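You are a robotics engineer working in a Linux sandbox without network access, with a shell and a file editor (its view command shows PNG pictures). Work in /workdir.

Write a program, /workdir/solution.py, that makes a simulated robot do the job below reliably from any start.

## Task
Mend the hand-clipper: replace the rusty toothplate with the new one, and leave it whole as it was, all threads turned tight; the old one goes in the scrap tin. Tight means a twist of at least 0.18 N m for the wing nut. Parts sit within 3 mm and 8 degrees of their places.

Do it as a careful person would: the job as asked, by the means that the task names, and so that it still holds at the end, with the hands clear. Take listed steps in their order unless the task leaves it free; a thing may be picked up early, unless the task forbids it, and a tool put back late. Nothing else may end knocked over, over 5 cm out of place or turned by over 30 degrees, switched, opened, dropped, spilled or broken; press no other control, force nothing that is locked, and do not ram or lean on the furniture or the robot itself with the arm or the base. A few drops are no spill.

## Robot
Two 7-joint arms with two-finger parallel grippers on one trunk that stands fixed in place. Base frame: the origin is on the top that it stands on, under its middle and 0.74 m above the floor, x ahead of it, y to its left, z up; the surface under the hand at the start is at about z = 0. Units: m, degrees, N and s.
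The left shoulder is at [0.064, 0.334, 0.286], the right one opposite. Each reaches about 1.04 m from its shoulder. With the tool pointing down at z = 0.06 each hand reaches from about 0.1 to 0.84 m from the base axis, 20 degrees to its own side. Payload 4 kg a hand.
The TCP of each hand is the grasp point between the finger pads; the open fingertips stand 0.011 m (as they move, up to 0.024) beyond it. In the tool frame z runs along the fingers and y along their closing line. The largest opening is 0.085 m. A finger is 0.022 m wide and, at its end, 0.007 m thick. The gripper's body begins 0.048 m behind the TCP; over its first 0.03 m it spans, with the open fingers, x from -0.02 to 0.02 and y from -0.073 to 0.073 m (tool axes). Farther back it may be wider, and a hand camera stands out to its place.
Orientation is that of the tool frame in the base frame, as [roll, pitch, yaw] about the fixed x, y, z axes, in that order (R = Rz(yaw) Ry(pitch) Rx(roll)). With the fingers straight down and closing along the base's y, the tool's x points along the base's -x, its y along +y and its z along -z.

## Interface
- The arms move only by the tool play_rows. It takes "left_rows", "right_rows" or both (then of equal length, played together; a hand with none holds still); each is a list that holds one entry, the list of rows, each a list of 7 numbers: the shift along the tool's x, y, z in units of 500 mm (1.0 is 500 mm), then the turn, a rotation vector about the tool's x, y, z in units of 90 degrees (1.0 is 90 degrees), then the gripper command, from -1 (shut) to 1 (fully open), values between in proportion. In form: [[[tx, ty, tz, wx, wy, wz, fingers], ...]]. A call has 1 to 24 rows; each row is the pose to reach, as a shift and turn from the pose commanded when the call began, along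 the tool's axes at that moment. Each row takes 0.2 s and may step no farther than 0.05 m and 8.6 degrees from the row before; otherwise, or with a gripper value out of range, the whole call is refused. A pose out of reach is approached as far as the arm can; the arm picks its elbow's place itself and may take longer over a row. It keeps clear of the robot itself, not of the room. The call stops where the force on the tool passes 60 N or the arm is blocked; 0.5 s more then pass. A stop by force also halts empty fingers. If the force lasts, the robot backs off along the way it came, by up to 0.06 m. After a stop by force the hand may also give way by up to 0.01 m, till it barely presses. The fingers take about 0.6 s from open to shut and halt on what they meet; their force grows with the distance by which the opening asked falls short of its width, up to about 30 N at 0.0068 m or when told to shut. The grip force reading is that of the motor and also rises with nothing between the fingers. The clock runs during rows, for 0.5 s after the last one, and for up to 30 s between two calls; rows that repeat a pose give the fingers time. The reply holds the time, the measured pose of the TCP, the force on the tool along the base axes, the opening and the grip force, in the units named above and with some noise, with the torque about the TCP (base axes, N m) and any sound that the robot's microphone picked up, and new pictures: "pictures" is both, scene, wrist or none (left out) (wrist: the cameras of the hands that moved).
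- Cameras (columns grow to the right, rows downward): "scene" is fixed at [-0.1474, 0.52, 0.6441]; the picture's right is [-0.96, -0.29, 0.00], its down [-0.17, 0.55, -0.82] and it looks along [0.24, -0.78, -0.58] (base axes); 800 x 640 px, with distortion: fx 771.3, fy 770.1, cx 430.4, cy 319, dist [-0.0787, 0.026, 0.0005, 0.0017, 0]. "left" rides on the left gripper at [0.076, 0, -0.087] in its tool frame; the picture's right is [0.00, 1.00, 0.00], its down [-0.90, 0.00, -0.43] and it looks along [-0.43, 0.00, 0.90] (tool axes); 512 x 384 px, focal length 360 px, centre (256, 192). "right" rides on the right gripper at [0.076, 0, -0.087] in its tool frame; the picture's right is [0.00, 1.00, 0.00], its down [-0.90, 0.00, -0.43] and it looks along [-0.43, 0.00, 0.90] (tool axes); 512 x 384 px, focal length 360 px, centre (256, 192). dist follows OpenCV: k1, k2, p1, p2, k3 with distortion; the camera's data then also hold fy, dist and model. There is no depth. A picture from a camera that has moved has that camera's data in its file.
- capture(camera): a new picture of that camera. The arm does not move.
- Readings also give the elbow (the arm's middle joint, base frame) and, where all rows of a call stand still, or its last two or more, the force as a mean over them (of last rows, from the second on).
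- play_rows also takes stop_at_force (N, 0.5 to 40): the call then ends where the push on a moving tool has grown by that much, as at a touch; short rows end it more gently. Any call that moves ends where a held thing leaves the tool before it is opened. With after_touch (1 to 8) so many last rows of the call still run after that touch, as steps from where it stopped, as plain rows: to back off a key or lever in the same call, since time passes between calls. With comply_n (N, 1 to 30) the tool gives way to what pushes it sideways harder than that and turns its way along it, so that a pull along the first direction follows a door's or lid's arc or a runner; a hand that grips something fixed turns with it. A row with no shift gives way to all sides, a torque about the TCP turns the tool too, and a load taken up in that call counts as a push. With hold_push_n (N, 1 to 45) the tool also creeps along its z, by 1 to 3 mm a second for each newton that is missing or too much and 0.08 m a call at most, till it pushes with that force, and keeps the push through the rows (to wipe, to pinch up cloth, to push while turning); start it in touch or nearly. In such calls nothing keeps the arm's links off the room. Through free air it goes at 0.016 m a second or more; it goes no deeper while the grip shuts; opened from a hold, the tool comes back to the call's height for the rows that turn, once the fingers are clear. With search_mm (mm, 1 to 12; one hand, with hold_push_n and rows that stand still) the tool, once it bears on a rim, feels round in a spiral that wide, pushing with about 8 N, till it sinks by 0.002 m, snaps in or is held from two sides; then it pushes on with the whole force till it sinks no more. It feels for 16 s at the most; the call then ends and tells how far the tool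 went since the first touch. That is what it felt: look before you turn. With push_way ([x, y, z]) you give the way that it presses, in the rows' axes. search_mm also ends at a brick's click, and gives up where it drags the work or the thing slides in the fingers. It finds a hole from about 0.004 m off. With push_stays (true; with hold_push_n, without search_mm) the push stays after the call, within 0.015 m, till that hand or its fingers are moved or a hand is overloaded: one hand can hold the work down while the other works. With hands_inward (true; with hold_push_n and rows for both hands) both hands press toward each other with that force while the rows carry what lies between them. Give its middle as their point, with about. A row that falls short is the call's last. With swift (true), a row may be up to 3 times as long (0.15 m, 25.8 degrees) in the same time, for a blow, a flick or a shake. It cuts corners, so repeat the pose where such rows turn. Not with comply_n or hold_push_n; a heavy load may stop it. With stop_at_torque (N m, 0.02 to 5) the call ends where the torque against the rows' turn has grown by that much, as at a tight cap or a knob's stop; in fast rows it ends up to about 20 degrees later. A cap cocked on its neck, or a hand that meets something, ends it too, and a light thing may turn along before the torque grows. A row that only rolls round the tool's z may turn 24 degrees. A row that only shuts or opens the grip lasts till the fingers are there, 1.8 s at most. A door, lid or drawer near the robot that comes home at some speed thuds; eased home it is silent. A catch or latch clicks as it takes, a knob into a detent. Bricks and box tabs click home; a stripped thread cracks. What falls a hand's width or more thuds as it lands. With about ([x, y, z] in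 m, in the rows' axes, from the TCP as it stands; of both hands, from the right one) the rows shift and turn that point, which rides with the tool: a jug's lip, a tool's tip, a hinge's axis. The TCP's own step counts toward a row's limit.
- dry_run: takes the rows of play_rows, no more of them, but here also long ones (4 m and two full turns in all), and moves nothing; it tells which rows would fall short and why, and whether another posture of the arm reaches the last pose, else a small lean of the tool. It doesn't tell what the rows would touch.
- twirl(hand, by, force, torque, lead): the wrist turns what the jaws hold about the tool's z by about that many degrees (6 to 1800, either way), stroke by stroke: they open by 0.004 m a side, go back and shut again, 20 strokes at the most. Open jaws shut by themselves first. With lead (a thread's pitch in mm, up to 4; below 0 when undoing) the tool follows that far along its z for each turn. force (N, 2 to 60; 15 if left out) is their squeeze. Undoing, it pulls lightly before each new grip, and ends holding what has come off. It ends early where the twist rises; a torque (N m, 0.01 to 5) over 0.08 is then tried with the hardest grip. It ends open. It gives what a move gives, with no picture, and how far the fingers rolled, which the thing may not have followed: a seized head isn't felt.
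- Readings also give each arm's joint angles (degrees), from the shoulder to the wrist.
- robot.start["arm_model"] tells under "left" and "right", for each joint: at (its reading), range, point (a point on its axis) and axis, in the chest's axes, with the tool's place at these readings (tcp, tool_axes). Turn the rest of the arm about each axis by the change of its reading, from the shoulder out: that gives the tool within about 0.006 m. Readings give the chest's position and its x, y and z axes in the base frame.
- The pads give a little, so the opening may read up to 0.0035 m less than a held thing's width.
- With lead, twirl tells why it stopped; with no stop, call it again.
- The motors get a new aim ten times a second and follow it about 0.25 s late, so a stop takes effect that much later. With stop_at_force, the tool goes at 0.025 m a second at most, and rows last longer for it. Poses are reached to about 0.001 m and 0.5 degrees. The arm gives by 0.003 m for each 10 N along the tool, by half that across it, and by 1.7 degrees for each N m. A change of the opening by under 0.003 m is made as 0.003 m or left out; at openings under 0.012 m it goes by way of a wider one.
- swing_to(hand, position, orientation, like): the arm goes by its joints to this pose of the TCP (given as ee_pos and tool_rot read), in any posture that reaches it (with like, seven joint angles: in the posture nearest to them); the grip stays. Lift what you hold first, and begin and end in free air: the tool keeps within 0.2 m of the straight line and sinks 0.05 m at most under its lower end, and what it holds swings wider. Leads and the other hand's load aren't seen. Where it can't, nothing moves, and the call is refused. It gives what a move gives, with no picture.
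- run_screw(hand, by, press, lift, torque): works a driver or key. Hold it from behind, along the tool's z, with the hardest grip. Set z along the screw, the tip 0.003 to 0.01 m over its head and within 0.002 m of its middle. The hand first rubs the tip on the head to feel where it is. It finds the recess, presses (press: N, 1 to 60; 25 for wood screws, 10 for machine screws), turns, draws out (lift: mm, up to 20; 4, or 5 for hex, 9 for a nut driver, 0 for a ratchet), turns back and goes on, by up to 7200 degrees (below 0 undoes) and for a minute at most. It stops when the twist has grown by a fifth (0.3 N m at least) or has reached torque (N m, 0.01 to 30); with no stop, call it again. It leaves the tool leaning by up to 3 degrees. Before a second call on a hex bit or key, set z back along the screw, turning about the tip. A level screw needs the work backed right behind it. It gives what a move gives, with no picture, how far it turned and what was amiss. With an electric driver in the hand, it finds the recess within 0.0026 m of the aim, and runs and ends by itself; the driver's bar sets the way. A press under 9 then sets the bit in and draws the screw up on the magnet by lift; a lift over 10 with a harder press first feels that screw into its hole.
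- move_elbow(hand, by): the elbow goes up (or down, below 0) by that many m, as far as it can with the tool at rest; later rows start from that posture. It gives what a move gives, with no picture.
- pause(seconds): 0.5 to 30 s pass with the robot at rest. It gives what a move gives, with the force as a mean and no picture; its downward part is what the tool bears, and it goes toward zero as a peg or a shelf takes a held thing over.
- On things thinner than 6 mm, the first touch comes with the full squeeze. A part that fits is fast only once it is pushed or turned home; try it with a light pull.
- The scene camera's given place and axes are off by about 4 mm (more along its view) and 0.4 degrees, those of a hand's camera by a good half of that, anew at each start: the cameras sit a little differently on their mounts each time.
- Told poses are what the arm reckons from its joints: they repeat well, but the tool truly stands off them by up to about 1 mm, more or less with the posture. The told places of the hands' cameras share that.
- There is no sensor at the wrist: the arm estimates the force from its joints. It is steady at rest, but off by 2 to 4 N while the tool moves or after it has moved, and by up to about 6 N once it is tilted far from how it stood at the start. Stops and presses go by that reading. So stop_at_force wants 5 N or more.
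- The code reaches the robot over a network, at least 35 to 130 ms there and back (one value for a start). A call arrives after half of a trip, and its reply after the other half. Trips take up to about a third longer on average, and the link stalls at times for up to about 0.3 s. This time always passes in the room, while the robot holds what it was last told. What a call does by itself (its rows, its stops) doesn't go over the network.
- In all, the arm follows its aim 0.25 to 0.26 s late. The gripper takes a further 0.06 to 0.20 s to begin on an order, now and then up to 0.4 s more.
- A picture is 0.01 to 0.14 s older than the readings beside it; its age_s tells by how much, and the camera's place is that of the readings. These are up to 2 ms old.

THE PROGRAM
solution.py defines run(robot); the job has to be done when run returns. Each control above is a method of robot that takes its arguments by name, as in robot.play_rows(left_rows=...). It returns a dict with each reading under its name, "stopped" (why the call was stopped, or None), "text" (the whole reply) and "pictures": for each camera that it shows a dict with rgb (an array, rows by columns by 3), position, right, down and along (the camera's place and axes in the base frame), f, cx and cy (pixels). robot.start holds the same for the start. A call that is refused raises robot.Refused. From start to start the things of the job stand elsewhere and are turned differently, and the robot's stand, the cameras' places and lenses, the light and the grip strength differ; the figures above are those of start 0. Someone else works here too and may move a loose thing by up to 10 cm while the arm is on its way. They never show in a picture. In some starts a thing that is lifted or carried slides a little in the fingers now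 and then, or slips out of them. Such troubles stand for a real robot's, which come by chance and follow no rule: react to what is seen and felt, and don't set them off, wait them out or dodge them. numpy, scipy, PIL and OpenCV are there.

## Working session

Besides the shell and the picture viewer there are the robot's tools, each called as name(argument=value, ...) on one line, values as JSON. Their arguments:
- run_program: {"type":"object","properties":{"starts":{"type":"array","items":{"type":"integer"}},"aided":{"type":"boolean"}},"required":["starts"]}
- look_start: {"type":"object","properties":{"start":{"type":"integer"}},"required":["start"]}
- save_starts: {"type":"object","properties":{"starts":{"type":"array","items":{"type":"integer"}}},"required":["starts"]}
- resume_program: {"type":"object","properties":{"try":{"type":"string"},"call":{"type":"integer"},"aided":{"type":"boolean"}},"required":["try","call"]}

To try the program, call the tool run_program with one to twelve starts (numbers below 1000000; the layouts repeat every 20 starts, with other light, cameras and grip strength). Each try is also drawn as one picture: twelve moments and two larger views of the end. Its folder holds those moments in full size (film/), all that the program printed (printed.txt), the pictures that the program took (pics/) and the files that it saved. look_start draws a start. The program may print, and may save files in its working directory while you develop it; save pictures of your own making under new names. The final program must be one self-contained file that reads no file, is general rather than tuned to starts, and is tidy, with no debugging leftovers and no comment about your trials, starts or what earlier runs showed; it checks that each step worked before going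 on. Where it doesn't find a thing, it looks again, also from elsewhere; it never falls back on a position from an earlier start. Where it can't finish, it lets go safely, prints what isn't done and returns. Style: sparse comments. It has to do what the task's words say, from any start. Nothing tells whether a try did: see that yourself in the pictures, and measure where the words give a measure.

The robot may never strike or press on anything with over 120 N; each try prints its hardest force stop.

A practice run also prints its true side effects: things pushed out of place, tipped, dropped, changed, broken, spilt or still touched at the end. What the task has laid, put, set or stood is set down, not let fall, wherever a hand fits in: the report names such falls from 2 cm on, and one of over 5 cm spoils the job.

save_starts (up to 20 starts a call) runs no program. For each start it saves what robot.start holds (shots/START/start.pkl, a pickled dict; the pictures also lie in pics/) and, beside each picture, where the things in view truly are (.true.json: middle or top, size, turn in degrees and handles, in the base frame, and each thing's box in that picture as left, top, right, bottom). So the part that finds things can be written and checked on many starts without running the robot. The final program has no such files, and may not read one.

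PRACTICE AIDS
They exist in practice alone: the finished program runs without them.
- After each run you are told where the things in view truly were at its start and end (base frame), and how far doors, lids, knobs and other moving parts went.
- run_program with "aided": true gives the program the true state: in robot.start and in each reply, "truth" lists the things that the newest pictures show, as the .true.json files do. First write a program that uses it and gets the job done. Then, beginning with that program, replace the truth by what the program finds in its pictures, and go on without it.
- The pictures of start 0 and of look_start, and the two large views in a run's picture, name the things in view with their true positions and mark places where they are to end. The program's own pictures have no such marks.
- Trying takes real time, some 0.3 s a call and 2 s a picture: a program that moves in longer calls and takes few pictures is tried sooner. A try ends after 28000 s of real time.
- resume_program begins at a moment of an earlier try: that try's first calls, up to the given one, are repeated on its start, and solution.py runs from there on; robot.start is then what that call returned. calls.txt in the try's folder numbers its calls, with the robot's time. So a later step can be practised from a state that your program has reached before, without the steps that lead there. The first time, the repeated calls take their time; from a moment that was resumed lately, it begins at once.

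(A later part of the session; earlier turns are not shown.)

```bash
cd /workdir; cat src/g_job.py; cat dev/hook.py dev/hook2.py dev/force.py
```

```text
PITCH, TWIST = 1.0, 0.55
SHIFTS = ((0, 0), (0, -1.1), (-1.1, 0), (0, 1.1), (1.1, 0), (1.3, -1.3), (-1.3, -1.3), (-1.3, 1.3), (1.3, 1.3))


def rolled(T, by, lead, pace):
    shares = np.linspace(0, 1, int(np.ceil(abs(by) / pace)) + 1)[1:]
    return between(T, raised(T, lead * by / 360), by, shares)


class Job(Handler):
    tight = inspected = False

    def window(self):
        """The lower end of the half turn of the wrist that is freest over the stud."""
        relief, body = self.bench.relief([], 12), hand_points(self.nut.usual.opening)
        grips = {yaw: self.block @ self.nut.usual.grip(yaw) for yaw in range(-90, 300, 15)}
        rolls = {yaw: posture(grips[90])[1] + 90 - yaw for yaw in grips}
        costs = {yaw: self.hardship(T, relief, body, 8) + max(abs(rolls[yaw]) - 120, 0) / 4 + 1e5 * (abs(rolls[yaw]) > 160) for yaw, T in grips.items()}
        return yaw_of(self.block) + min(range(-90, 120, 15), key=lambda low: sum(costs[low + a] for a in range(0, 181, 15)) + abs(low) / 50)

    def roll(self, by, lead=0.0, pace=15, **options):
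        return self.arm.play(rolled(self.arm.aim, by, lead, pace), **options)

    def comes_off(self):
        """A light pull on the nut."""
        arm, T = self.arm, self.arm.aim
        z = max(arm.tool[2, 3], T[2, 3])
        arm.move(raised(T, z + 4 - T[2, 3]), hold=1)
        free = arm.tool[2, 3] > z + 2.3
        if not free:
            arm.move(T)
        return free

    def regrip(self, by):
        back = [self.arm.aim] + rolled(self.arm.aim, by, 0, 22.5)
        if self.arm.play(back + back[-1:] * 2, [self.nut.usual.opening] * (len(back) + 1) + [0]):
            raise Trouble('the fingers do not get round the wing nut')
        self.shut(self.nut)

    def grasp_nut(self, low):
        """Takes the nut on the stud with the wrist in the half turn from low."""
        nut = self.nut
        nut.pinch = nut.usual
        self.reach_for(nut, lambda _: self.block @ nut.usual.grip(low + 90 - yaw_of(self.block)))
        grip = nut.usual.grip(next(yaw for yaw in nut.usual.yaws if (yaw_of(nut.place) + yaw - low + 10) % 360 < 180))
        self.approach(nut, nut.place @ grip)
        self.shut(nut)
        return grip

    def unscrew(self):
        nut, arm, low = self.nut, self.arm, self.window()
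        grip = self.grasp_nut(low)
        self.tight = False
        for _ in range(26):
            self.roll(90 - wrap(heading(arm.aim) - low - 90), PITCH)
            if arm.aim[2, 3] > grip[2, 3] + 3 and self.comes_off():
                nut.set(arm.tool @ inv(grip), arm)
                nut.held, nut.fitted, nut.faulty = imprint(NUT, nut.place, arm.picture(), ()), False, False
                return self.go(raised(arm.aim, 10))
            self.regrip(-180)
        raise Trouble('the wing nut does not come off')

    def start_nut(self):
        nut, arm, low = self.nut, self.arm, self.window()
        for _ in self.entries(nut, [low + 180 - heading(self.holding(nut, self.block))]):
            arm.move(raised(arm.aim, -1.5))
            self.roll(-180, PITCH, 12)
            if not self.comes_off():
                self.let_go(nut)
                nut.fitted = True
                return
            self.go(raised(arm.aim, 3))
            self.roll(180)
        raise Trouble('the wing nut does not catch the thread')

    def tighten(self):
        """Half turns till the wrist feels the twist rise, then small steps, with the twist measured at rest."""
        nut, arm, low = self.nut, self.arm, self.window()
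        lowest = self.grasp_nut(low)[2, 3] - 0.5
        slack, steps = arm.twist(), 0
        for _ in range(70):
            room = 90 + wrap(heading(arm.aim) - low - 90)
            if room < 12:
                self.regrip(180)
            elif not steps:
                steps = 12 * bool(self.roll(-room, PITCH * (arm.aim[2, 3] > lowest), stop_at_torque=0.45))
            else:
                self.roll(-12)
                steps, twist = steps - 1, arm.twist()
                slack = min(slack, twist - 0.1) if steps == 11 else slack
                if twist - slack > TWIST or arm.width > nut.usual.width + 2.5 and twist - slack > TWIST / 2:
                    self.tight = True
                    self.roll(1.5)
                    return self.let_go(nut)
        raise Trouble('the wing nut does not get tight')

    def look_at_tin(self):
        for distance in (260, 420):
            picture = self.view(self.tin[:3, 3], distance)
            if self.find_tin([picture]):
                return picture
        self.find_tin(self.tour())
        raise Trouble('the tin is not where it was')

    def scrap(self):
        part = self.old
        for _ in range(3):
            before = self.tin
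            self.hover(self.holding(part, self.in_tin(part)), 90)
            if not self.find_tin([self.arm.picture()]):
                self.look_at_tin()
            if norm(self.tin[:3, 3] - before[:3, 3]) < 10:
                break
        self.set_down(part, self.in_tin(part))
        self.go(raised(self.arm.aim, 30))
        self.check_tin()

    def check_tin(self):
        picture = self.look_at_tin()
        rust = self.bench.rusty(picture) & picture.cover(TIN.solids[:1], raised(self.tin, 4), 0)
        self.scrapped = rust.sum() * picture.scale(self.tin[:3, 3]) ** 2 > 220
        if not self.scrapped:
            self.miss(self.old, 'is not in the tin')
        self.old.set(centred(PLATE, self.old.place, picture.ground(np.median(np.argwhere(rust), 0)[::-1], 8)))

    def in_tin(self, part):
        relief, body = self.bench.relief(self.things(*self.cargo()), 6), hand_points(part.pinch.opening)
        options = []
        for swing in range(-180, 180, 20):
            for tilt in (0, -12, 12, -22, 22, -32, 32):
                T = centred(part.shape, lying(part.shape, tool_pose((0, 0, 0), heading(self.arm.aim) + swing, tilt) @ part.offset, 4), self.tin[:3, 3])
                options.append((2 * self.hardship(self.holding(part, T), relief, body, -3) + min(tilt_of(T), 40) + abs(tilt) / 9 + abs(swing) / 30, T))
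        return min(options, key=lambda o: o[0])[1]

    def sight(self, part):
        picture = self.arm.picture()
        others = self.things()[2:]
        self.block = fit(BLOCK, self.block, [picture], (1, 1, 0, 0, 0, 0.3), self.block, others, (3, 2, 1.5, 1, 0.8))[0]
        self.regard(part, picture)

    def entries(self, part, turns):
        """Lowers the hole of the held part onto the stud or the pins, each time a little elsewhere; gives its turn on the block."""
        arm = self.arm
        relief, body = self.bench.relief([], 12), hand_points(part.pinch.width)

        def tool(dz, yaw, shift=(0, 0)):
            return self.holding(part, self.block @ flat(*shift, part.entry + dz) @ part.turned(yaw))
        yaw = min(turns, key=lambda t: self.hardship(tool(-part.entry, t), relief, body, 8) + abs(arm.spin(tool(0, t))) / 40)
        self.travel(tool(14, yaw))
        self.sight(part)
        for shift in SHIFTS:
            self.go(tool(3, yaw, shift), hold=1)
            self.sight(part)
            self.go(tool(3, yaw, shift))
            if arm.settle(tool(3, yaw, shift), apply(part.offset, (0, 0, STUD_TOP - part.entry)), 0.25):
                arm.move(tool(-14 if part is self.nut else -min(part.entry, 7), yaw, shift), pace=1.5, stop_at_force=11 if part in (self.cover, self.washer) else 5)
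                if part is self.nut or arm.tool[2, 3] < tool(-3.5, yaw)[2, 3]:
                    yield yaw
            self.go(raised(arm.aim, 5))

    def press(self, T, shift):
        """Shifts the held part, and lowers it till it is borne. Returns how far over T the tool then stands."""
        arm, goal = self.arm, pose(self.block[:3, :3] @ (*shift, 0)) @ T
        if any(shift):
            arm.move(raised(goal, arm.tool[2, 3] - goal[2, 3]), hold=1)
        arm.move(raised(goal, -2), pace=1.5, stop_at_force=5)
        return arm.tool[2, 3] - T[2, 3]

    def put_on(self, part):
        arm = self.arm
        yaw = next(self.entries(part, part.turns), None)
        if yaw is None:
            raise Trouble(f'the {part.name} does not go on')
        seat = self.block @ part.turned(yaw)
        T = raised(arm.aim, self.holding(part, seat)[2, 3] - arm.aim[2, 3])
        if arm.aim[2, 3] > T[2, 3] + 4:
            arm.move(raised(T, 3), pace=4, stop_at_force=8)
        for shift in SHIFTS[:5]:
            if (high := self.press(T, shift)) < 0.9:
                break
        if part.bias or any(shift):
            high = self.press(T, (0, part.bias))
        if high > (2 if part.slid or part.failures > 1 else 1.1):
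            part.failures += 1
            if part.failures > 1 and part is not self.new:
                self.stack()[-1 if part.failures == 2 else 0].faulty = True
            raise Trouble(f'the {part.name} does not go home')
        self.let_go(part)
        part.set(seat)
        part.fitted = True
        arm.move(raised(arm.aim, 20), 85)
        picture = arm.picture()
        if not self.spot(part, picture):
            self.miss(part, 'is not seen in its place')
        part.faulty = not part.sits(part.place, self.block)
        if part is self.spring and not part.faulty:
            part.set(self.lever.place, self.lever)
        if part is self.lever and not part.faulty and not self.sprung([picture]):
            self.miss(self.spring, 'is not in its place')

    def tuck(self):
        """Pushes the spring back along its trough, with the other finger behind the lever's stop."""
        lever, pinch = self.lever, Pinch((1, -20.5, 46.5), (90, 270), 30, 58)
        lever.pinch, reliefs = pinch, self.reliefs(self.things(*self.kin(lever)))
        grips = [pinch.grip(yaw, tilt) for tilt in (0, -12, 12, -22, 22) for yaw in pinch.yaws]
        self.approach(lever, self.reach_for(lever, lambda _: min((lever.place @ g for g in grips), key=lambda T: self.effort(T, pinch.opening, reliefs))))
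        for opening in (44, 38, 34, pinch.width):
            self.arm.grip(opening)
        self.let_go(lever)
        picture = self.arm.picture()
        if not (self.spot(lever, picture) and self.sprung([picture])):
            self.miss(self.spring, 'is not in its place')
        if self.spring.faulty:
            self.spring.failures += 1
            self.spring.faulty = self.spring.failures < 2

    def find(self, part):
        """A rusty plate that has fallen into the tin is set down anew once, and else left there."""
        self.recover(part)
        if part is self.nut:
            self.tight = False
        if part is self.old and (np.abs(apply(inv(self.tin), part.middle)) < (50, 38, 22)).all():
            part.failures += 1
            self.scrapped, part.astray = part.failures > 1, part.failures < 2

    def inspect(self):
        if self.old.failures < 2:
            self.check_tin()
        if not any(self.spot(self.nut, self.view(self.nut.middle, 215, yaw_of(self.block) + yaw)) for yaw in (90, 270)):
            self.miss(self.nut, 'is not seen in its place')
        self.nut.faulty = self.nut.place[2, 3] > 3
        self.inspected = not self.nut.faulty

    def order(self):
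        return [p for p in (self.new, self.handle, self.lever, self.spring, self.cover, self.washer, self.nut) if p.carrier is not self.lever]

    def stack(self):
        return [p for p in [self.old] + self.order() if p.fitted]

    def next_step(self):
        """What is to be done now, as its name, a method and the method's arguments."""
        if not self.surveyed:
            return 'find the things', self.survey
        for part in self.parts:
            if part.carrier is self.idle:
                return f'take back the {part.name}', self.take_back, part
        order, stack = self.order(), self.stack()
        held = next((p for p in self.parts if p.carrier is self.arm), None)
        lost = min((p for p in self.parts if p.lost), key=lambda p: p.searches, default=None)
        stray = max((p for p in self.parts if p.astray and not p.lost), key=lambda p: p.middle[2], default=None)
        if lost and not (lost.searches and (held or stray)):
            return f'find the {lost.name}', self.find, lost
        sound = stack == order[:len(stack)] and not any(p.faulty for p in stack)
        wanted = stray or (None if not sound else self.old if not self.scrapped else order[len(stack)] if stack != order else None)
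        if held is self.old:
            return 'put the rusty toothplate in the tin', self.scrap
        if held and held is wanted and self.straight:
            return (f'put on the {held.name}', self.start_nut) if held is self.nut else (f'put on the {held.name}', self.put_on, held)
        if held:
            return (f'turn over the {held.name}', self.turn_over, held) if held.overturned() else (f'lay the {held.name} aside', self.park, held)
        if self.spring.faulty and self.spring.carrier is self.lever and not stray:
            return 'push the spring back', self.tuck
        if wanted:
            return f'pick up the {wanted.name}', self.pick, wanted
        if not sound:
            return ('unscrew the wing nut', self.unscrew) if stack[-1] is self.nut else (f'take off the {stack[-1].name}', self.pick, stack[-1])
        if not self.tight:
            return 'tighten the wing nut', self.tighten
        if not self.inspected:
            return 'look the work over', self.inspect
        return None

    def mend(self, trouble):
        """Gets the hand into free air again."""
        self.straight = False
        for part in self.parts:
            if part.astray or part.carrier in (self.arm, self.idle) and isinstance(trouble, Slipped):
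                part.set(part.place)
                part.lost, part.fitted = True, False
        if not any(part.carrier is self.idle for part in self.parts):
            self.retire()
        if not self.cargo():
            self.arm.grip(max(self.arm.opening, min(self.arm.width + 12, 85)))
        if self.arm.move(raised(self.arm.aim, np.clip(135 - self.arm.aim[2, 3], 0, 60)), pace=5, stop_at_force=20) == 'short' and self.bench:
            self.edge_away()

    def attempt(self, name, step, *arguments):
        try:
            self.limber()
            step(*arguments)
            return True
        except (Trouble, self.arm.robot.Refused, ValueError, IndexError) as trouble:
            print(f'{name}: {trouble}')
            self.mend(trouble)
            return False

    def work(self):
        failed = []
        for _ in range(150):
            step = self.next_step()
            if not step or failed.count(step[0]) >= 9 or len(failed) >= 30:
                break
            if not self.attempt(*step):
                failed.append(step[0])
        for part in self.parts:
            if part.carrier is self.arm:
                self.attempt(f'lay the {part.name} aside', self.park, part)
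            if (hand := part.carrier) in (self.arm, self.idle):
                hand.move(raised(hand.aim, -hand.aim[2, 3]), pace=4, stop_at_force=6)
                hand.grip(part.pinch.opening)
        self.arm.move(raised(self.arm.aim, max(200 - self.arm.aim[2, 3], 0)))
        print(f'Not done: {step[0]}, and what follows it.' if step else 'The clipper is mended.')


def run(robot):
    Job(robot).work()


import pickle as _pickle, sys as _sys
np.set_printoptions(precision=2, suppress=True, linewidth=200)
_count = [0]; _last = [None]
_picture = Arm.picture
def _logged(self):
    real, got = self.robot, {}
    class Tap:
        def capture(_, **k):
            got.update(real.capture(**k)); return got
    self.robot = Tap(); p = _picture(self); self.robot = real; _count[0] += 1; _last[0] = got.get('truth')
    who = _sys._getframe(1).f_code.co_name + '-' + _sys._getframe(2).f_code.co_name
    p.name = f'{_count[0]:03d}_{who}'
    d = dict(got['pictures'][self.side]); d['rgb'] = cv2.imencode('.png', d['rgb'])[1]
    _pickle.dump(dict(pic=d, tool=self.tool, width=self.width, mount=self.mount, truth=got.get('truth'), t=self.reply['t'], state=_state()), open(p.name.replace('<', '').replace('>', '') + '.pk', 'wb'))
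    return p
_state = lambda: None
Arm.picture = _logged
_play = Arm.play
def _played(self, poses, openings=None, **o):
    try: r = _play(self, poses, openings, **o)
    except Slipped:
        print('   SLIP at', self.tool[:3, 3], 't', self.reply['t']); raise
    if r in ('short', 'blocked'): print('   ', r, self.tool[:3, 3], 't', self.reply['t'], [l[:170] for l in self.reply['text'].split('\n') if 'reach' in l or 'stopped' in l][:1])
    return r
Arm.play = _played


import time as _time, traceback as _tb
_job = [None]
def _state():
    j = _job[0]
    if j is None: return None
    return dict(block=j.block, tin=j.tin, parts={p.name: (p.place, 'arm' if p.carrier is j.arm else 'idle' if p.carrier is j.idle else p.carrier and p.carrier.name, p.fitted) for p in j.parts},
                flags={p.name: (p.faulty, p.lost) for p in j.parts}, more={p.name: dict(astray=p.astray, slid=p.slid, failures=p.failures, searches=p.searches, fumbles=p.fumbles) for p in j.parts}, pinch={p.name: (p.pinches + p.others + [p.pinch]).index(p.pinch) % len(p.pinches + p.others) for p in j.parts}, straight=j.straight, tight=j.tight, scrapped=j.scrapped)
def _p(T): return 'None' if T is None else '(%.1f %.1f %.1f y%.1f t%.1f)' % (*T[:3, 3], yaw_of(T), angle(T[:3, 2], UP))
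_log = open('log.txt', 'w')
def _say(*a): print(*a, file=_log, flush=True)
_fit = fit; _fits = []
def fit(shape, T, pictures, *a, **k):
    R = _fit(shape, T, pictures, *a, **k); _fits.append(R); del _fits[:-40]
    if _sys._getframe(1).f_code.co_name == 'sight': _say('      block', '%.2f' % R[1], (R[0] - T)[:2, 3], '%.2f' % (yaw_of(R[0]) - yaw_of(T)))
    return R
_regard = Job.regard
def _regard1(self, part, picture):
    T = part.place; del _fits[:]; r = _regard(self, part, picture); best = max(_fits[1:], key=lambda f: f[1]); D = inv(self.arm.tool)
    tip = apply(inv(T), apply(self.arm.tool, (0, 0, 20)))
    tr = [t for t in (_last[0] or []) if t['name'].endswith(part.name)]
    _say('      regard #%d' % _count[0], part.name, 'still %.2f slid %.2f' % (_fits[0][1], best[1]), 'd', apply(D @ best[0], tip) - (0, 0, 20), rotvec(D @ best[0] @ inv(T) @ self.arm.tool), 'SLID' if not np.allclose(T, part.place) else '',
         *(['true-est', np.round(np.array(tr[0]['centre']) * 1000 - part.middle, 1), 'tilt', tr[0]['tilt']] if tr else []))
    return r
Job.regard = _regard1
def _trace(cls, name):
    real = getattr(cls, name)
    def f(self, *a, **k):
        del _fits[:]; r = real(self, *a, **k)
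        part = a[0] if a and isinstance(a[0], Part) else None
        if name == 'choose_grip' and norm(lean(r)) < 1: return r
        _say('   t%.0f' % self.arm.reply['t'], name, '#%d' % _count[0], part.name + ' ' + _p(part.place) if part else '', 'w%.1f' % self.arm.width, _p(r) if isinstance(r, np.ndarray) else '%.2f' % r if isinstance(r, float) else r, 'dz %.2f aim %.1f' % (self.arm.tool[2, 3] - self.arm.aim[2, 3], self.arm.aim[2, 3]) if name == 'comes_off' else '', 'score %.2f' % max(f[1] for f in _fits) if name in ('spot', 'pick') and _fits else '', *(['fitted', part.fitted, 'astray', part.astray] if name == 'recover' else ['pinch', part.pinch.width, 'lean', lean(r)] if name == 'choose_grip' else []))
        return r
    setattr(cls, name, f)
for _n in 'spot search pick parking set_down recover comes_off check_tin find_tin press choose_grip turn_over take_back tuck sprung make_room'.split(): _trace(Job, _n)
_discern = Job.discern
def _discern1(self, part, target, reach, pictures):
    t0 = _time.process_time(); T, score = _discern(self, part, target, reach, pictures)
    tr = [t for t in (_last[0] or []) if t['name'].endswith(part.name)]
    _say('      discern #%d' % _count[0], part.name, target, reach, 'score %.2f' % score, 'cpu %.0f' % (_time.process_time() - t0), *([] if T is None else [apply(T, part.shape.middle), 'yaw %.0f tilt %.0f' % (yaw_of(T), tilt_of(T))]), *[(t['centre'], t['yaw'], t['tilt'], t['foot_top_z']) for t in tr])
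    _pickle.dump(dict(name=part.name, target=target, reach=reach, count=_count[0], state=_state(), T=T, score=score), open('discern%03d.dc' % _count[0], 'wb'))
    return T, score
Job.discern = _discern1
_played0 = Arm.play
def _played1(self, poses, openings=None, **o):
    r = _played0(self, poses, openings, **o)
    if r or (o and o.get('stop_at_force') not in (15, 7)  and _sys._getframe(2).f_code.co_name != 'approach'): _say('      play', o, r, 'at', self.tool[:3, 3], 'goal', poses[-1][:3, 3], 'F', self.force, 'tq', self.torque, 'q7', self.joints[6], [l[:100] for l in self.reply['text'].split('\n') if 'sound' in l or 'heard' in l])
    return r
Arm.play = _played1
_calls = [0]
class _Counted:
    def __init__(self, robot):
        self.r = robot; self.start = robot.start if 'left_ee_pos' in robot.start and not RESUME else dict(robot.pause(seconds=0.5), pictures={s: dict(position=[0, 0, 0], right=[1, 0, 0], down=[0, 1, 0], along=[0, 0, 1]) for s in ('left', 'right')})
    def __getattr__(self, n):
        v = getattr(self.r, n)
        if n in ('start', 'Refused'): return v
        def f(*a, **k):
            _calls[0] += 1; return v(*a, **k)
        return f
def _save(job, k):
    s = dict(_state(), free=np.packbits(job.bench.free), known=job.bench.known, wood=job.bench.wood, mount=job.arm.mount, lens=job.arm.lens, aim=job.arm.aim, opening=job.arm.opening, call=_calls[0], step=k, rest=job.rest, idle=(job.idle.aim, job.idle.opening), count=_count[0])
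    _pickle.dump(s, open(f'state{k:02d}.sv', 'wb'))
def _load(job, s):
    job.block, job.tin, job.arm.mount = s['block'], s['tin'], s['mount']
    b = job.bench = Bench.__new__(Bench); b.wood, b.known = s['wood'], s['known']; b.free = np.unpackbits(s['free']).reshape(30, *b.SIZE) > 0; b.level()
    b.centres = np.dstack([*np.indices(b.SIZE) * b.CELL + b.CORNER[:, None, None], np.zeros(b.SIZE)])
    by = {p.name: p for p in job.parts}; by['arm'] = job.arm; by['idle'] = job.idle; job.rest = s.get('rest') or (job.idle.aim, job.idle.joints); job.idle.aim, job.idle.opening = s.get('idle') or (job.idle.aim, job.idle.opening)
    if np.allclose(job.idle.aim, job.rest[0]): job.idle.aim = job.rest[0]
    for p in job.parts:
        place, c, p.fitted = s['parts'][p.name]
        if place is not None: p.set(place, by.get(c))
    for p in job.parts:
        p.faulty, p.lost = s['flags'][p.name]
        if 'more' in s: p.__dict__.update(s['more'][p.name]); p.pinch = (p.pinches + p.others)[s['pinch'][p.name]]
    job.straight, job.tight, job.scrapped, job.surveyed, job.arm.lens = s['straight'], s['tight'], s['scrapped'], True, s['lens']
    job.arm.aim, job.arm.opening = s['aim'], s['opening']; _calls[0] = s['call'] + 1; _count[0] = s['count']
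RESUME = None
_k = [0]; _t0 = [0]
class _Stop(Exception): pass
_next = Job.next_step
def _next1(job):
    if job.surveyed: _save(job, _k[0])
    if _k[0] == 1: _say('   block', _p(job.block), 'mount', job.arm.mount[:3, 3], rotvec(job.arm.mount))
    if _k[0] == globals().get('STOP'): raise _Stop()
    s = _next(job); _say(_k[0], s and s[0], '| call', _calls[0], 't %.0f' % job.arm.reply['t'], 'cpu %.0f' % _time.process_time()); _k[0] += 1
    return s
Job.next_step = _next1
_mend = Job.mend; _troubles = [0]
def _mend1(job, trouble):
    _say('   TROUBLE', repr(trouble), 'call', _calls[0], 'at', _p(job.arm.tool), (_tb.format_tb(trouble.__traceback__) or [''])[-1].split('\n')[0][-30:])
    held = job.cargo(); _mend(job, trouble); _troubles[0] += 1
    if isinstance(trouble, Slipped):
        job.arm.picture()
        _say('   truth', [(t['name'], t.get('centre'), t['yaw'], t.get('tilt'), t.get('foot_top_z')) for t in _last[0] or [] if any(t['name'].endswith(p.name) for p in held)])
    if _troubles[0] >= globals().get('MAXT', 6) or any(p.searches > 1 for p in job.parts): raise _Stop()
Job.mend = _mend1
_askew = Arm.askew
def _askew1(self):
    r = _askew(self); _, roll, elbow, _ = posture(self.tool); d = norm(self.elbow - elbow), wrap(self.joints[6] - roll)
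    if r or d[0] > 60 or abs(d[1]) > 25: _say('      askew', r, 'elbow off %.0f roll off %.0f' % d, self.joints, _p(self.tool))
    return r
Arm.askew = _askew1
_shut = Job.shut
def _shut1(self, part):
    if not self.arm.opening and abs(self.arm.width - part.pinch.width + 0.7) > 3: _say('      ODD WIDTH before shut', self.arm.width)
    return _shut(self, part)
Job.shut = _shut1
_twist = Arm.twist
def _twist1(self):
    r = _twist(self); _say('      twist %.2f' % r, 'h %.0f' % heading(self.tool), 'z %.1f' % self.tool[2, 3], 'w %.1f' % self.width); return r
Arm.twist = _twist1
def run(robot):
    job = _job[0] = Job(_Counted(robot))
    if RESUME:
        import base64, zlib
        s = min((_pickle.loads(zlib.decompress(base64.b64decode(r))) for r in RESUME), key=lambda s: norm((s['aim'] - job.arm.tool)[:3, 3])); _load(job, s); _k[0] = s['step']
    try:
        job.work(); print('steps', _k[0])
    except _Stop:
        print('stopped at', _k[0])
        if 'extra' in globals(): extra(job)
    except Exception as e:
        _say(_tb.format_exc()); print('CRASH', _k[0], repr(e), 'call', _calls[0])

MAXT = 9
_plan = {}
_playF = Arm.play
def _playF1(self, poses, openings=None, **o):
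    job = _job[0]
    if _sys._getframe(1).f_code.co_name == 'carry':
        if not _plan:
            rng = _plan['rng'] = np.random.default_rng(int(abs(job.block[0, 3] * 1e6)) % 100000)
            for names in FORCE: _plan[str(rng.choice(names))] = int(rng.integers(1, 3))
            _say('   PLAN', {k: v for k, v in _plan.items() if k != 'rng'})
        held = next(p for p in job.parts if p.carrier is self)
        key = next(k for k, v in vars(job).items() if v is held)
        if key in _plan and len(poses) > 3:
            _plan[key] -= 1
            if _plan[key] == 0 or key == 'old' and _plan[key] == 1:
                del _plan[key]
                k = int(_plan['rng'].integers(1, len(poses))); part = poses[:k + 2]
                _playF(self, part, [self.opening] * k + [held.pinch.width + 10] * (len(part) - k)); _say('   FORCED', held.name, k, len(poses), self.tool[:3, 3])
                raise Slipped('forced')
    return _playF(self, poses, openings, **o)
Arm.play = _playF1
```

```bash
cd /workdir; cat src/*.py > solution.py; python -m py_compile solution.py; head -30 solution.py; cp solution.py /tmp/solution_050.py
```

```text
"""Mend the hand-clipper. Lengths are in mm and angles in degrees, except at the robot's interface."""
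import copy
import itertools

import cv2
import numpy as np
from scipy import ndimage
from scipy.spatial import ConvexHull
from scipy.spatial.transform import Rotation

UP = np.array([0.0, 0.0, 1.0])
inv = np.linalg.inv
norm = np.linalg.norm


def unit(v):
    return v / np.maximum(norm(v, axis=-1, keepdims=True), 1e-9)


def wrap(angle):
    return (angle + 180) % 360 - 180


def turn(vector):
    return Rotation.from_rotvec(vector, degrees=True).as_matrix()


def rotvec(R):
    return Rotation.from_matrix(R[:3, :3]).as_rotvec(degrees=True)
```

run_program(starts=[160,161,162,163,164,165,166,167,168,169])

```text
start 160: the program ran to its end; ended at 731 s after 431 calls; force stops 0; side effects: none; picture: runs/050_start160/film.png
truly, at the start (base frame, m): new toothplate middle [0.013, -0.177, 0.007], turned 26.0 degrees; thumb handle middle [0.172, -0.229, 0.044], turned 0.0 degrees; finger lever middle [0.203, -0.224, 0.047], turned 0.0 degrees; head cover middle [0.19, -0.166, 0.051], turned 0.0 degrees; brass washer middle [0.19, -0.165, 0.066], turned 0.0 degrees; wing nut middle [0.19, -0.165, 0.079], turned 0.0 degrees; rusty toothplate middle [0.19, -0.143, 0.042], turned 0.0 degrees; scrap tin top [0.165, 0.03, 0.004], turned 38.0 degrees; clipper leaflet middle [0.452, -0.205, 0.133], turned -101.0 degrees; scrap tin middle [0.165, 0.03, 0.012], turned 38.0 degrees
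truly, at the end (base frame, m): new toothplate middle [0.19, -0.143, 0.042], turned 0.0 degrees; thumb handle middle [0.173, -0.23, 0.044], turned 0.0 degrees; finger lever middle [0.203, -0.225, 0.047], turned 0.0 degrees; head cover middle [0.19, -0.166, 0.051], turned 0.0 degrees; brass washer middle [0.191, -0.166, 0.065], turned 6.0 degrees; wing nut middle [0.19, -0.165, 0.079], turned 91.0 degrees; rusty toothplate middle [0.166, 0.028, 0.011], turned 0.0 degrees; scrap tin top [0.165, 0.03, 0.004], turned 38.0 degrees; clipper leaflet middle [0.452, -0.205, 0.133], turned -101.0 degrees; scrap tin middle [0.165, 0.03, 0.012], turned 38.0 degrees; brass thumb nut middle [0.01, -0.465, 0.007], turned -89.0 degrees
The clipper is mended.

start 161: the program ran to its end; ended at 754 s after 479 calls; force stops 0; side effects: none; picture: runs/050_start161/film.png
truly, at the start (base frame, m): new toothplate middle [0.169, -0.034, 0.007], turned 75.0 degrees; thumb handle middle [0.272, -0.229, 0.044], turned 0.0 degrees; finger lever middle [0.303, -0.224, 0.047], turned 0.0 degrees; head cover middle [0.29, -0.166, 0.051], turned 0.0 degrees; brass washer middle [0.29, -0.165, 0.066], turned 0.0 degrees; wing nut middle [0.29, -0.165, 0.079], turned 0.0 degrees; rusty toothplate middle [0.29, -0.143, 0.042], turned 0.0 degrees; scrap tin top [0.292, 0.005, 0.004], turned -91.0 degrees; clipper leaflet middle [0.515, -0.161, 0.133], turned -82.0 degrees; scrap tin middle [0.292, 0.005, 0.012], turned -91.0 degrees
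truly, at the end (base frame, m): new toothplate middle [0.29, -0.143, 0.042], turned 0.0 degrees; thumb handle middle [0.273, -0.23, 0.044], turned 1.0 degrees; finger lever middle [0.303, -0.224, 0.047], turned -1.0 degrees; head cover middle [0.29, -0.167, 0.051], turned 0.0 degrees; brass washer middle [0.291, -0.165, 0.065], turned -8.0 degrees; wing nut middle [0.29, -0.165, 0.079], turned 95.0 degrees; rusty toothplate middle [0.291, 0.005, 0.011], turned 0.0 degrees; scrap tin top [0.292, 0.005, 0.004], turned -91.0 degrees; clipper leaflet middle [0.515, -0.161, 0.133], turned -82.0 degrees; scrap tin middle [0.292, 0.005, 0.012], turned -91.0 degrees
put on the thumb handle: the thumb handle does not go home
The clipper is mended.

start 162: the program ran to its end; ended at 860 s after 531 calls; force stops 0; side effects: none; picture: runs/050_start162/film.png
truly, at the start (base frame, m): new toothplate middle [0.06, 0.218, 0.007], turned 164.0 degrees; thumb handle middle [0.122, -0.129, 0.044], turned 0.0 degrees; finger lever middle [0.153, -0.124, 0.047], turned 0.0 degrees; head cover middle [0.14, -0.066, 0.051], turned 0.0 degrees; brass washer middle [0.14, -0.065, 0.066], turned 0.0 degrees; wing nut middle [0.14, -0.065, 0.079], turned 0.0 degrees; rusty toothplate middle [0.14, -0.043, 0.042], turned 0.0 degrees; scrap tin top [0.189, 0.138, 0.004], turned -82.0 degrees; clipper leaflet middle [0.308, -0.239, 0.133], turned -91.0 degrees; scrap tin middle [0.189, 0.138, 0.012], turned -82.0 degrees
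truly, at the end (base frame, m): new toothplate middle [0.141, -0.043, 0.042], turned 0.0 degrees; thumb handle middle [0.123, -0.13, 0.044], turned 1.0 degrees; finger lever middle [0.153, -0.125, 0.047], turned -1.0 degrees; head cover middle [0.14, -0.066, 0.051], turned 0.0 degrees; brass washer middle [0.14, -0.066, 0.065], turned 49.0 degrees; wing nut middle [0.14, -0.065, 0.079], turned 60.0 degrees; rusty toothplate middle [0.189, 0.138, 0.011], turned 0.0 degrees; scrap tin top [0.189, 0.138, 0.004], turned -82.0 degrees; clipper leaflet middle [0.308, -0.239, 0.133], turned -91.0 degrees; scrap tin middle [0.189, 0.138, 0.012], turned -82.0 degrees; brass thumb nut middle [-0.04, -0.365, 0.007], turned -89.0 degrees
put on the finger lever: the finger lever does not go home
The clipper is mended.

start 163: the program ran to its end; ended at 685 s after 434 calls; force stops 0; side effects: none; picture: runs/050_start163/film.png
truly, at the start (base frame, m): new toothplate middle [0.363, -0.113, 0.007], turned -128.0 degrees; thumb handle middle [0.272, -0.279, 0.044], turned 0.0 degrees; finger lever middle [0.303, -0.274, 0.047], turned 0.0 degrees; head cover middle [0.29, -0.216, 0.051], turned 0.0 degrees; brass washer middle [0.29, -0.215, 0.066], turned 0.0 degrees; wing nut middle [0.29, -0.215, 0.079], turned 0.0 degrees; rusty toothplate middle [0.29, -0.193, 0.042], turned 0.0 degrees; scrap tin top [0.279, 0.019, 0.004], turned 121.0 degrees; clipper leaflet middle [0.591, -0.24, 0.133], turned -94.0 degrees; scrap tin middle [0.279, 0.019, 0.012], turned 121.0 degrees
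truly, at the end (base frame, m): new toothplate middle [0.29, -0.193, 0.042], turned 0.0 degrees; thumb handle middle [0.272, -0.279, 0.044], turned 0.0 degrees; finger lever middle [0.303, -0.274, 0.047], turned 0.0 degrees; head cover middle [0.29, -0.216, 0.051], turned 0.0 degrees; brass washer middle [0.29, -0.215, 0.065], turned -8.0 degrees; wing nut middle [0.29, -0.215, 0.079], turned 93.0 degrees; rusty toothplate middle [0.28, 0.019, 0.011], turned 0.0 degrees; scrap tin top [0.279, 0.019, 0.004], turned 121.0 degrees; clipper leaflet middle [0.591, -0.24, 0.133], turned -94.0 degrees; scrap tin middle [0.279, 0.019, 0.012], turned 121.0 degrees; brass thumb nut middle [0.11, -0.515, 0.007], turned -89.0 degrees
The clipper is mended.

start 164: the program ran to its end; ended at 689 s after 439 calls; force stops 0; side effects: none; picture: runs/050_start164/film.png
truly, at the start (base frame, m): new toothplate middle [0.148, -0.025, 0.007], turned -39.0 degrees; thumb handle middle [0.222, -0.179, 0.044], turned 0.0 degrees; finger lever middle [0.253, -0.174, 0.047], turned 0.0 degrees; head cover middle [0.24, -0.116, 0.051], turned 0.0 degrees; brass washer middle [0.24, -0.115, 0.066], turned 0.0 degrees; wing nut middle [0.24, -0.115, 0.079], turned 0.0 degrees; rusty toothplate middle [0.24, -0.093, 0.042], turned 0.0 degrees; scrap tin top [0.27, 0.155, 0.004], turned -90.0 degrees; clipper leaflet middle [0.425, -0.278, 0.133], turned -93.0 degrees; scrap tin middle [0.27, 0.155, 0.012], turned -90.0 degrees
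truly, at the end (base frame, m): new toothplate middle [0.24, -0.093, 0.042], turned 0.0 degrees; thumb handle middle [0.223, -0.18, 0.044], turned 0.0 degrees; finger lever middle [0.253, -0.174, 0.047], turned 0.0 degrees; coil spring middle [0.241, -0.137, 0.05], turned 0.0 degrees; head cover middle [0.24, -0.116, 0.051], turned 0.0 degrees; brass washer middle [0.241, -0.115, 0.065], turned -5.0 degrees; wing nut middle [0.24, -0.115, 0.079], turned 78.0 degrees; rusty toothplate middle [0.269, 0.156, 0.011], turned 0.0 degrees; scrap tin top [0.27, 0.155, 0.004], turned -90.0 degrees; clipper leaflet middle [0.425, -0.278, 0.133], turned -93.0 degrees; scrap tin middle [0.27, 0.155, 0.012], turned -90.0 degrees
The clipper is mended.

start 165: the program ran to its end; ended at 708 s after 456 calls; force stops 0; side effects: none; picture: runs/050_start165/film.png
truly, at the start (base frame, m): new toothplate middle [0.134, -0.136, 0.007], turned -31.0 degrees; thumb handle middle [0.222, -0.229, 0.044], turned 0.0 degrees; finger lever middle [0.253, -0.224, 0.047], turned 0.0 degrees; head cover middle [0.24, -0.166, 0.051], turned 0.0 degrees; brass washer middle [0.24, -0.165, 0.066], turned 0.0 degrees; wing nut middle [0.24, -0.165, 0.079], turned 0.0 degrees; rusty toothplate middle [0.24, -0.143, 0.042], turned 0.0 degrees; scrap tin top [0.221, 0.109, 0.004], turned 144.0 degrees; clipper leaflet middle [0.524, -0.203, 0.133], turned -94.0 degrees
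truly, at the end (base frame, m): new toothplate middle [0.241, -0.143, 0.042], turned 0.0 degrees; thumb handle middle [0.223, -0.23, 0.044], turned 1.0 degrees; finger lever middle [0.253, -0.223, 0.047], turned -1.0 degrees; head cover middle [0.241, -0.166, 0.051], turned 0.0 degrees; brass washer middle [0.241, -0.165, 0.065], turned 22.0 degrees; wing nut middle [0.24, -0.165, 0.079], turned 83.0 degrees; rusty toothplate middle [0.221, 0.11, 0.011], turned 0.0 degrees; scrap tin top [0.221, 0.109, 0.004], turned 144.0 degrees; clipper leaflet middle [0.524, -0.203, 0.133], turned -94.0 degrees; scrap tin middle [0.221, 0.109, 0.012], turned 144.0 degrees
The clipper is mended.

start 166: the program ran to its end; ended at 681 s after 445 calls; force stops 0; side effects: none; picture: runs/050_start166/film.png
truly, at the start (base frame, m): new toothplate middle [0.185, -0.056, 0.007], turned -154.0 degrees; thumb handle middle [0.272, -0.179, 0.044], turned 0.0 degrees; finger lever middle [0.303, -0.174, 0.047], turned 0.0 degrees; head cover middle [0.29, -0.116, 0.051], turned 0.0 degrees; brass washer middle [0.29, -0.115, 0.066], turned 0.0 degrees; wing nut middle [0.29, -0.115, 0.079], turned 0.0 degrees; rusty toothplate middle [0.29, -0.093, 0.042], turned 0.0 degrees; scrap tin top [0.338, 0.079, 0.004], turned 38.0 degrees; clipper leaflet middle [0.499, -0.223, 0.133], turned -91.0 degrees; scrap tin middle [0.338, 0.079, 0.012], turned 38.0 degrees
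truly, at the end (base frame, m): new toothplate middle [0.29, -0.093, 0.042], turned 0.0 degrees; thumb handle middle [0.273, -0.18, 0.044], turned 1.0 degrees; finger lever middle [0.303, -0.174, 0.047], turned 0.0 degrees; head cover middle [0.291, -0.116, 0.051], turned 0.0 degrees; brass washer middle [0.291, -0.115, 0.065], turned 6.0 degrees; wing nut middle [0.29, -0.115, 0.079], turned 72.0 degrees; rusty toothplate middle [0.339, 0.079, 0.011], turned 0.0 degrees; scrap tin top [0.338, 0.079, 0.004], turned 38.0 degrees; clipper leaflet middle [0.499, -0.223, 0.133], turned -91.0 degrees; scrap tin middle [0.338, 0.079, 0.012], turned 38.0 degrees
The clipper is mended.

start 167: the program ran to its end; ended at 725 s after 470 calls; force stops 0; side effects: none; picture: runs/050_start167/film.png
truly, at the start (base frame, m): new toothplate middle [0.246, 0.014, 0.007], turned 151.0 degrees; thumb handle middle [0.272, -0.179, 0.044], turned 0.0 degrees; finger lever middle [0.303, -0.174, 0.047], turned 0.0 degrees; head cover middle [0.29, -0.116, 0.051], turned 0.0 degrees; brass washer middle [0.29, -0.115, 0.066], turned 0.0 degrees; wing nut middle [0.29, -0.115, 0.079], turned 0.0 degrees; rusty toothplate middle [0.29, -0.093, 0.042], turned 0.0 degrees; clipper leaflet middle [0.516, -0.17, 0.133], turned -86.0 degrees; scrap tin middle [0.22, 0.144, 0.012], turned -9.0 degrees
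truly, at the end (base frame, m): new toothplate middle [0.29, -0.093, 0.042], turned 0.0 degrees; thumb handle middle [0.273, -0.18, 0.044], turned 0.0 degrees; finger lever middle [0.303, -0.174, 0.047], turned 0.0 degrees; head cover middle [0.29, -0.116, 0.051], turned 0.0 degrees; brass washer middle [0.291, -0.115, 0.065], turned -9.0 degrees; wing nut middle [0.29, -0.115, 0.079], turned 20.0 degrees; rusty toothplate middle [0.223, 0.144, 0.011], turned 0.0 degrees; scrap tin top [0.22, 0.144, 0.004], turned -9.0 degrees; clipper leaflet middle [0.516, -0.17, 0.133], turned -86.0 degrees; scrap tin middle [0.22, 0.144, 0.012], turned -9.0 degrees
put on the thumb handle: the thumb handle does not go home
The clipper is mended.

start 168: the program ran to its end; ended at 766 s after 473 calls; force stops 0; side effects: none; picture: runs/050_start168/film.png
truly, at the start (base frame, m): new toothplate middle [0.094, 0.042, 0.007], turned 97.0 degrees; thumb handle middle [0.222, -0.179, 0.044], turned 0.0 degrees; finger lever middle [0.253, -0.174, 0.047], turned 0.0 degrees; head cover middle [0.24, -0.116, 0.051], turned 0.0 degrees; brass washer middle [0.24, -0.115, 0.066], turned 0.0 degrees; wing nut middle [0.24, -0.115, 0.079], turned 0.0 degrees; rusty toothplate middle [0.24, -0.093, 0.042], turned 0.0 degrees; scrap tin top [0.252, 0.082, 0.004], turned -92.0 degrees; clipper leaflet middle [0.445, -0.246, 0.133], turned -96.0 degrees; scrap tin middle [0.252, 0.082, 0.012], turned -92.0 degrees
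truly, at the end (base frame, m): new toothplate middle [0.24, -0.093, 0.042], turned 0.0 degrees; thumb handle middle [0.222, -0.18, 0.044], turned 0.0 degrees; finger lever middle [0.252, -0.174, 0.047], turned -1.0 degrees; head cover middle [0.24, -0.116, 0.051], turned 0.0 degrees; brass washer middle [0.24, -0.116, 0.065], turned -9.0 degrees; wing nut middle [0.24, -0.115, 0.079], turned 97.0 degrees; rusty toothplate middle [0.253, 0.081, 0.011], turned 0.0 degrees; scrap tin top [0.252, 0.082, 0.004], turned -92.0 degrees; clipper leaflet middle [0.445, -0.246, 0.133], turned -96.0 degrees; scrap tin middle [0.252, 0.082, 0.012], turned -92.0 degrees
pick up the wing nut: the wing nut is not where it was
The clipper is mended.

start 169: the program ran to its end; ended at 712 s after 461 calls; force stops 0; side effects: none; picture: runs/050_start169/film.png
truly, at the start (base frame, m): new toothplate middle [0.072, -0.059, 0.007], turned 75.0 degrees; thumb handle middle [0.284, -0.111, 0.044], turned 45.0 degrees; finger lever middle [0.302, -0.085, 0.047], turned 45.0 degrees; head cover middle [0.252, -0.054, 0.051], turned 45.0 degrees; brass washer middle [0.251, -0.053, 0.066], turned 45.0 degrees; wing nut middle [0.251, -0.053, 0.079], turned 45.0 degrees; rusty toothplate middle [0.236, -0.038, 0.042], turned 45.0 degrees; clipper leaflet middle [0.462, 0.129, 0.133], turned -42.0 degrees; brass thumb nut middle [0.336, -0.392, 0.007], turned -44.0 degrees; scrap tin middle [0.221, 0.072, 0.012], turned -10.0 degrees
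truly, at the end (base frame, m): new toothplate middle [0.237, -0.038, 0.042], turned 45.0 degrees; thumb handle middle [0.285, -0.111, 0.044], turned 46.0 degrees; finger lever middle [0.302, -0.086, 0.047], turned 45.0 degrees; head cover middle [0.252, -0.054, 0.051], turned 45.0 degrees; brass washer middle [0.251, -0.054, 0.065], turned 30.0 degrees; wing nut middle [0.251, -0.053, 0.079], turned 103.0 degrees; rusty toothplate middle [0.223, 0.073, 0.011], turned 65.0 degrees; scrap tin top [0.221, 0.072, 0.004], turned -10.0 degrees; scrap tin middle [0.221, 0.072, 0.012], turned -10.0 degrees; clipper leaflet middle [0.462, 0.129, 0.133], turned -42.0 degrees; brass thumb nut middle [0.336, -0.392, 0.007], turned -44.0 degrees
The clipper is mended.
```

View /workdir/runs/050_start162/film.png

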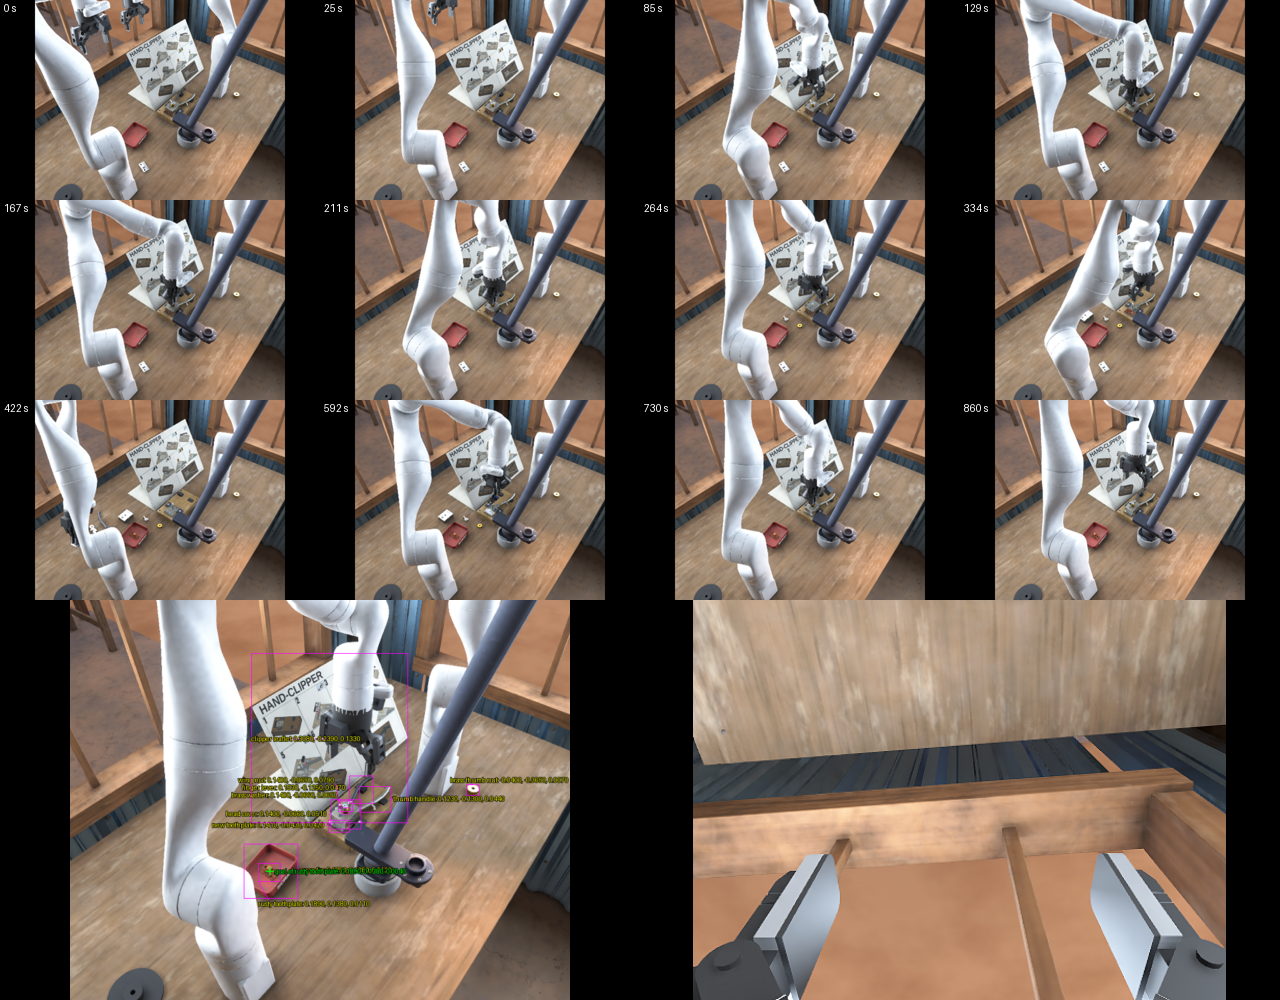

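```bash
cd /workdir; ls runs/050_start162 | head -20; for s in 141 151; do echo == $s; grep -v "truth\|None at\|block 0\|regard\|askew\|press\|comes_off" runs/049_start$s/log.txt | grep -n "" | awk '/turn over/{f=1} f' | head -22 | cut -c1-220; cat runs/049_start$s/printed.txt | head -8 | cut -c1-260; done
```

```text
calls.txt
film
film.png
pics
printed.txt
solution.py
== 141
76:19 turn over the finger lever | call 246 t 529 cpu 188
77:      play {} short at [358.3  37.6 446.6] goal [359.78  33.49 505.45] F [-0.7  0.6 -0.3] tq [ 0.07 -0.2  -0.17] q7 -128.3 []
78:   TROUBLE Trouble('the arm did not get where it was sent') call 255 at (358.3 37.6 446.6 y-107.5 t156.7) "solution.py", line 916, in go
79:20 take back the finger lever | call 257 t 551 cpu 188
80:   TROUBLE Trouble('there is no free way') call 259 at (358.4 77.1 446.9 y-107.5 t156.8) ution.py", line 960, in travel
81:21 take back the finger lever | call 261 t 556 cpu 188
82:   TROUBLE Trouble('there is no free way') call 263 at (358.2 117.6 447.2 y-107.5 t156.8) ution.py", line 960, in travel
83:22 take back the finger lever | call 265 t 561 cpu 188
84:   TROUBLE Trouble('there is no free way') call 267 at (358.3 157.1 447.2 y-107.5 t156.8) ution.py", line 960, in travel
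85:23 take back the finger lever | call 269 t 566 cpu 188
86:   TROUBLE Trouble('there is no free way') call 271 at (378.5 192.1 447.3 y-108.5 t156.5) ution.py", line 960, in travel
87:24 take back the finger lever | call 273 t 571 cpu 188
88:   TROUBLE Trouble('there is no free way') call 275 at (343.6 212.4 447.2 y-109.1 t156.5) ution.py", line 960, in travel
89:25 take back the finger lever | call 277 t 575 cpu 188
90:   TROUBLE Trouble('there is no free way') call 279 at (378.4 192.1 447.5 y-108.6 t156.4) ution.py", line 960, in travel
91:26 take back the finger lever | call 281 t 580 cpu 188
92:   TROUBLE Trouble('there is no free way') call 283 at (343.5 211.5 447.3 y-109.1 t156.5) ution.py", line 960, in travel
93:27 take back the finger lever | call 285 t 584 cpu 188
94:   TROUBLE Trouble('there is no free way') call 287 at (379.1 192.3 447.7 y-108.5 t156.4) ution.py", line 960, in travel
95:28 take back the finger lever | call 289 t 589 cpu 189
96:   TROUBLE Trouble('there is no free way') call 291 at (343.9 212.2 447.3 y-109.0 t156.4) ution.py", line 960, in travel
lay the washer aside: forced
lay the finger lever aside: forced
    short [358.3  37.6 446.6] t 549.6 ['left hand out of reach, approached as far as the arm can: row 1 (row 1: joint 6 at its end (1 is at the shoulder); short by 0.029 m and 2.0 degrees)']
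turn over the finger lever: the arm did not get where it was sent
take back the finger lever: there is no free way
take back the finger lever: there is no free way
take back the finger lever: there is no free way
take back the finger lever: there is no free way
== 151
112:30 turn over the finger lever | call 407 t 742 cpu 164
113:   TROUBLE Trouble('there is no free way') call 409 at (323.8 -328.2 69.3 y74.8 t156.0) ution.py", line 960, in travel
114:31 turn over the finger lever | call 410 t 749 cpu 164
115:   TROUBLE Trouble('there is no free way') call 412 at (324.2 -287.8 128.5 y74.8 t156.0) ution.py", line 960, in travel
116:32 turn over the finger lever | call 413 t 753 cpu 164
117:      play {} short at [358.6   8.3 376.9] goal [359.53  29.45 442.39] F [-3.1 -4.7 -2.6] tq [ 0.66 -0.59 -0.19] q7 -112.5 []
118:   TROUBLE Trouble('the arm did not get where it was sent') call 416 at (358.6 8.3 376.9 y-80.0 t147.7) lution.py", line 986, in carry
119:33 turn over the finger lever | call 417 t 763 cpu 164
120:      play {} short at [358.3   8.5 380.7] goal [359.53  29.45 442.39] F [-2.5 -4.5 -0.5] tq [ 0.48 -0.59 -0.09] q7 -115.5 []
121:   TROUBLE Trouble('the arm did not get where it was sent') call 419 at (358.3 8.5 380.7 y-81.4 t147.8) lution.py", line 986, in carry
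122:34 turn over the finger lever | call 420 t 766 cpu 164
123:      play {} short at [358.2  10.1 383.3] goal [359.53  29.45 442.39] F [-1.8 -5.2 -0.1] tq [ 0.48 -0.53 -0.04] q7 -115.3 []
124:   TROUBLE Trouble('the arm did not get where it was sent') call 422 at (358.2 10.1 383.3 y-83.1 t147.7) lution.py", line 986, in carry
125:35 turn over the finger lever | call 423 t 769 cpu 164
126:      play {} short at [357.3  10.2 387.1] goal [359.53  29.45 442.39] F [-1.6 -3.9 -0.1] tq [ 0.28 -0.45 -0.03] q7 -115.7 []
127:   TROUBLE Trouble('the arm did not get where it was sent') call 425 at (357.3 10.2 387.1 y-86.0 t147.9) lution.py", line 986, in carry
128:36 turn over the finger lever | call 426 t 772 cpu 164
129:      play {} short at [357.6  10.7 390.2] goal [359.53  29.45 442.39] F [-1.4 -5.6  0.1] tq [ 0.42 -0.43  0.  ] q7 -116.1 []
130:   TROUBLE Trouble('the arm did not get where it was sent') call 428 at (357.6 10.7 390.2 y-86.8 t148.2) lution.py", line 986, in carry
131:37 turn over the finger lever | call 429 t 775 cpu 164
132:      play {} short at [357.4  11.5 393.1] goal [359.53  29.45 442.39] F [-3.1 -6.  -0.2] tq [ 0.49 -0.64 -0.1 ] q7 -116.4 []
133:   TROUBLE Trouble('the arm did not get where it was sent') call 431 at (357.4 11.5 393.1 y-89.0 t147.9) lution.py", line 986, in carry
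   SLIP at [167.9 -41.4  64.2] t 417.3
put on the thumb handle: it slipped out of the fingers
put on the finger lever: forced
turn over the finger lever: there is no free way
turn over the finger lever: there is no free way
    short [358.6   8.3 376.9] t 762.2 ['left hand out of reach, approached as far as the arm can: row 7 (row 7: joint 6 at its end (1 is at the shoulder); short by 0.005 m and 1.0 degrees)']
turn over the finger lever: the arm did not get where it was sent
    short [358.3   8.5 380.7] t 765.4 ['left hand out of reach, approached as far as the arm can: row 2 (row 2: joint 6 at its end (1 is at the shoulder); short by 0.019 m and 4.0 degrees)']
```

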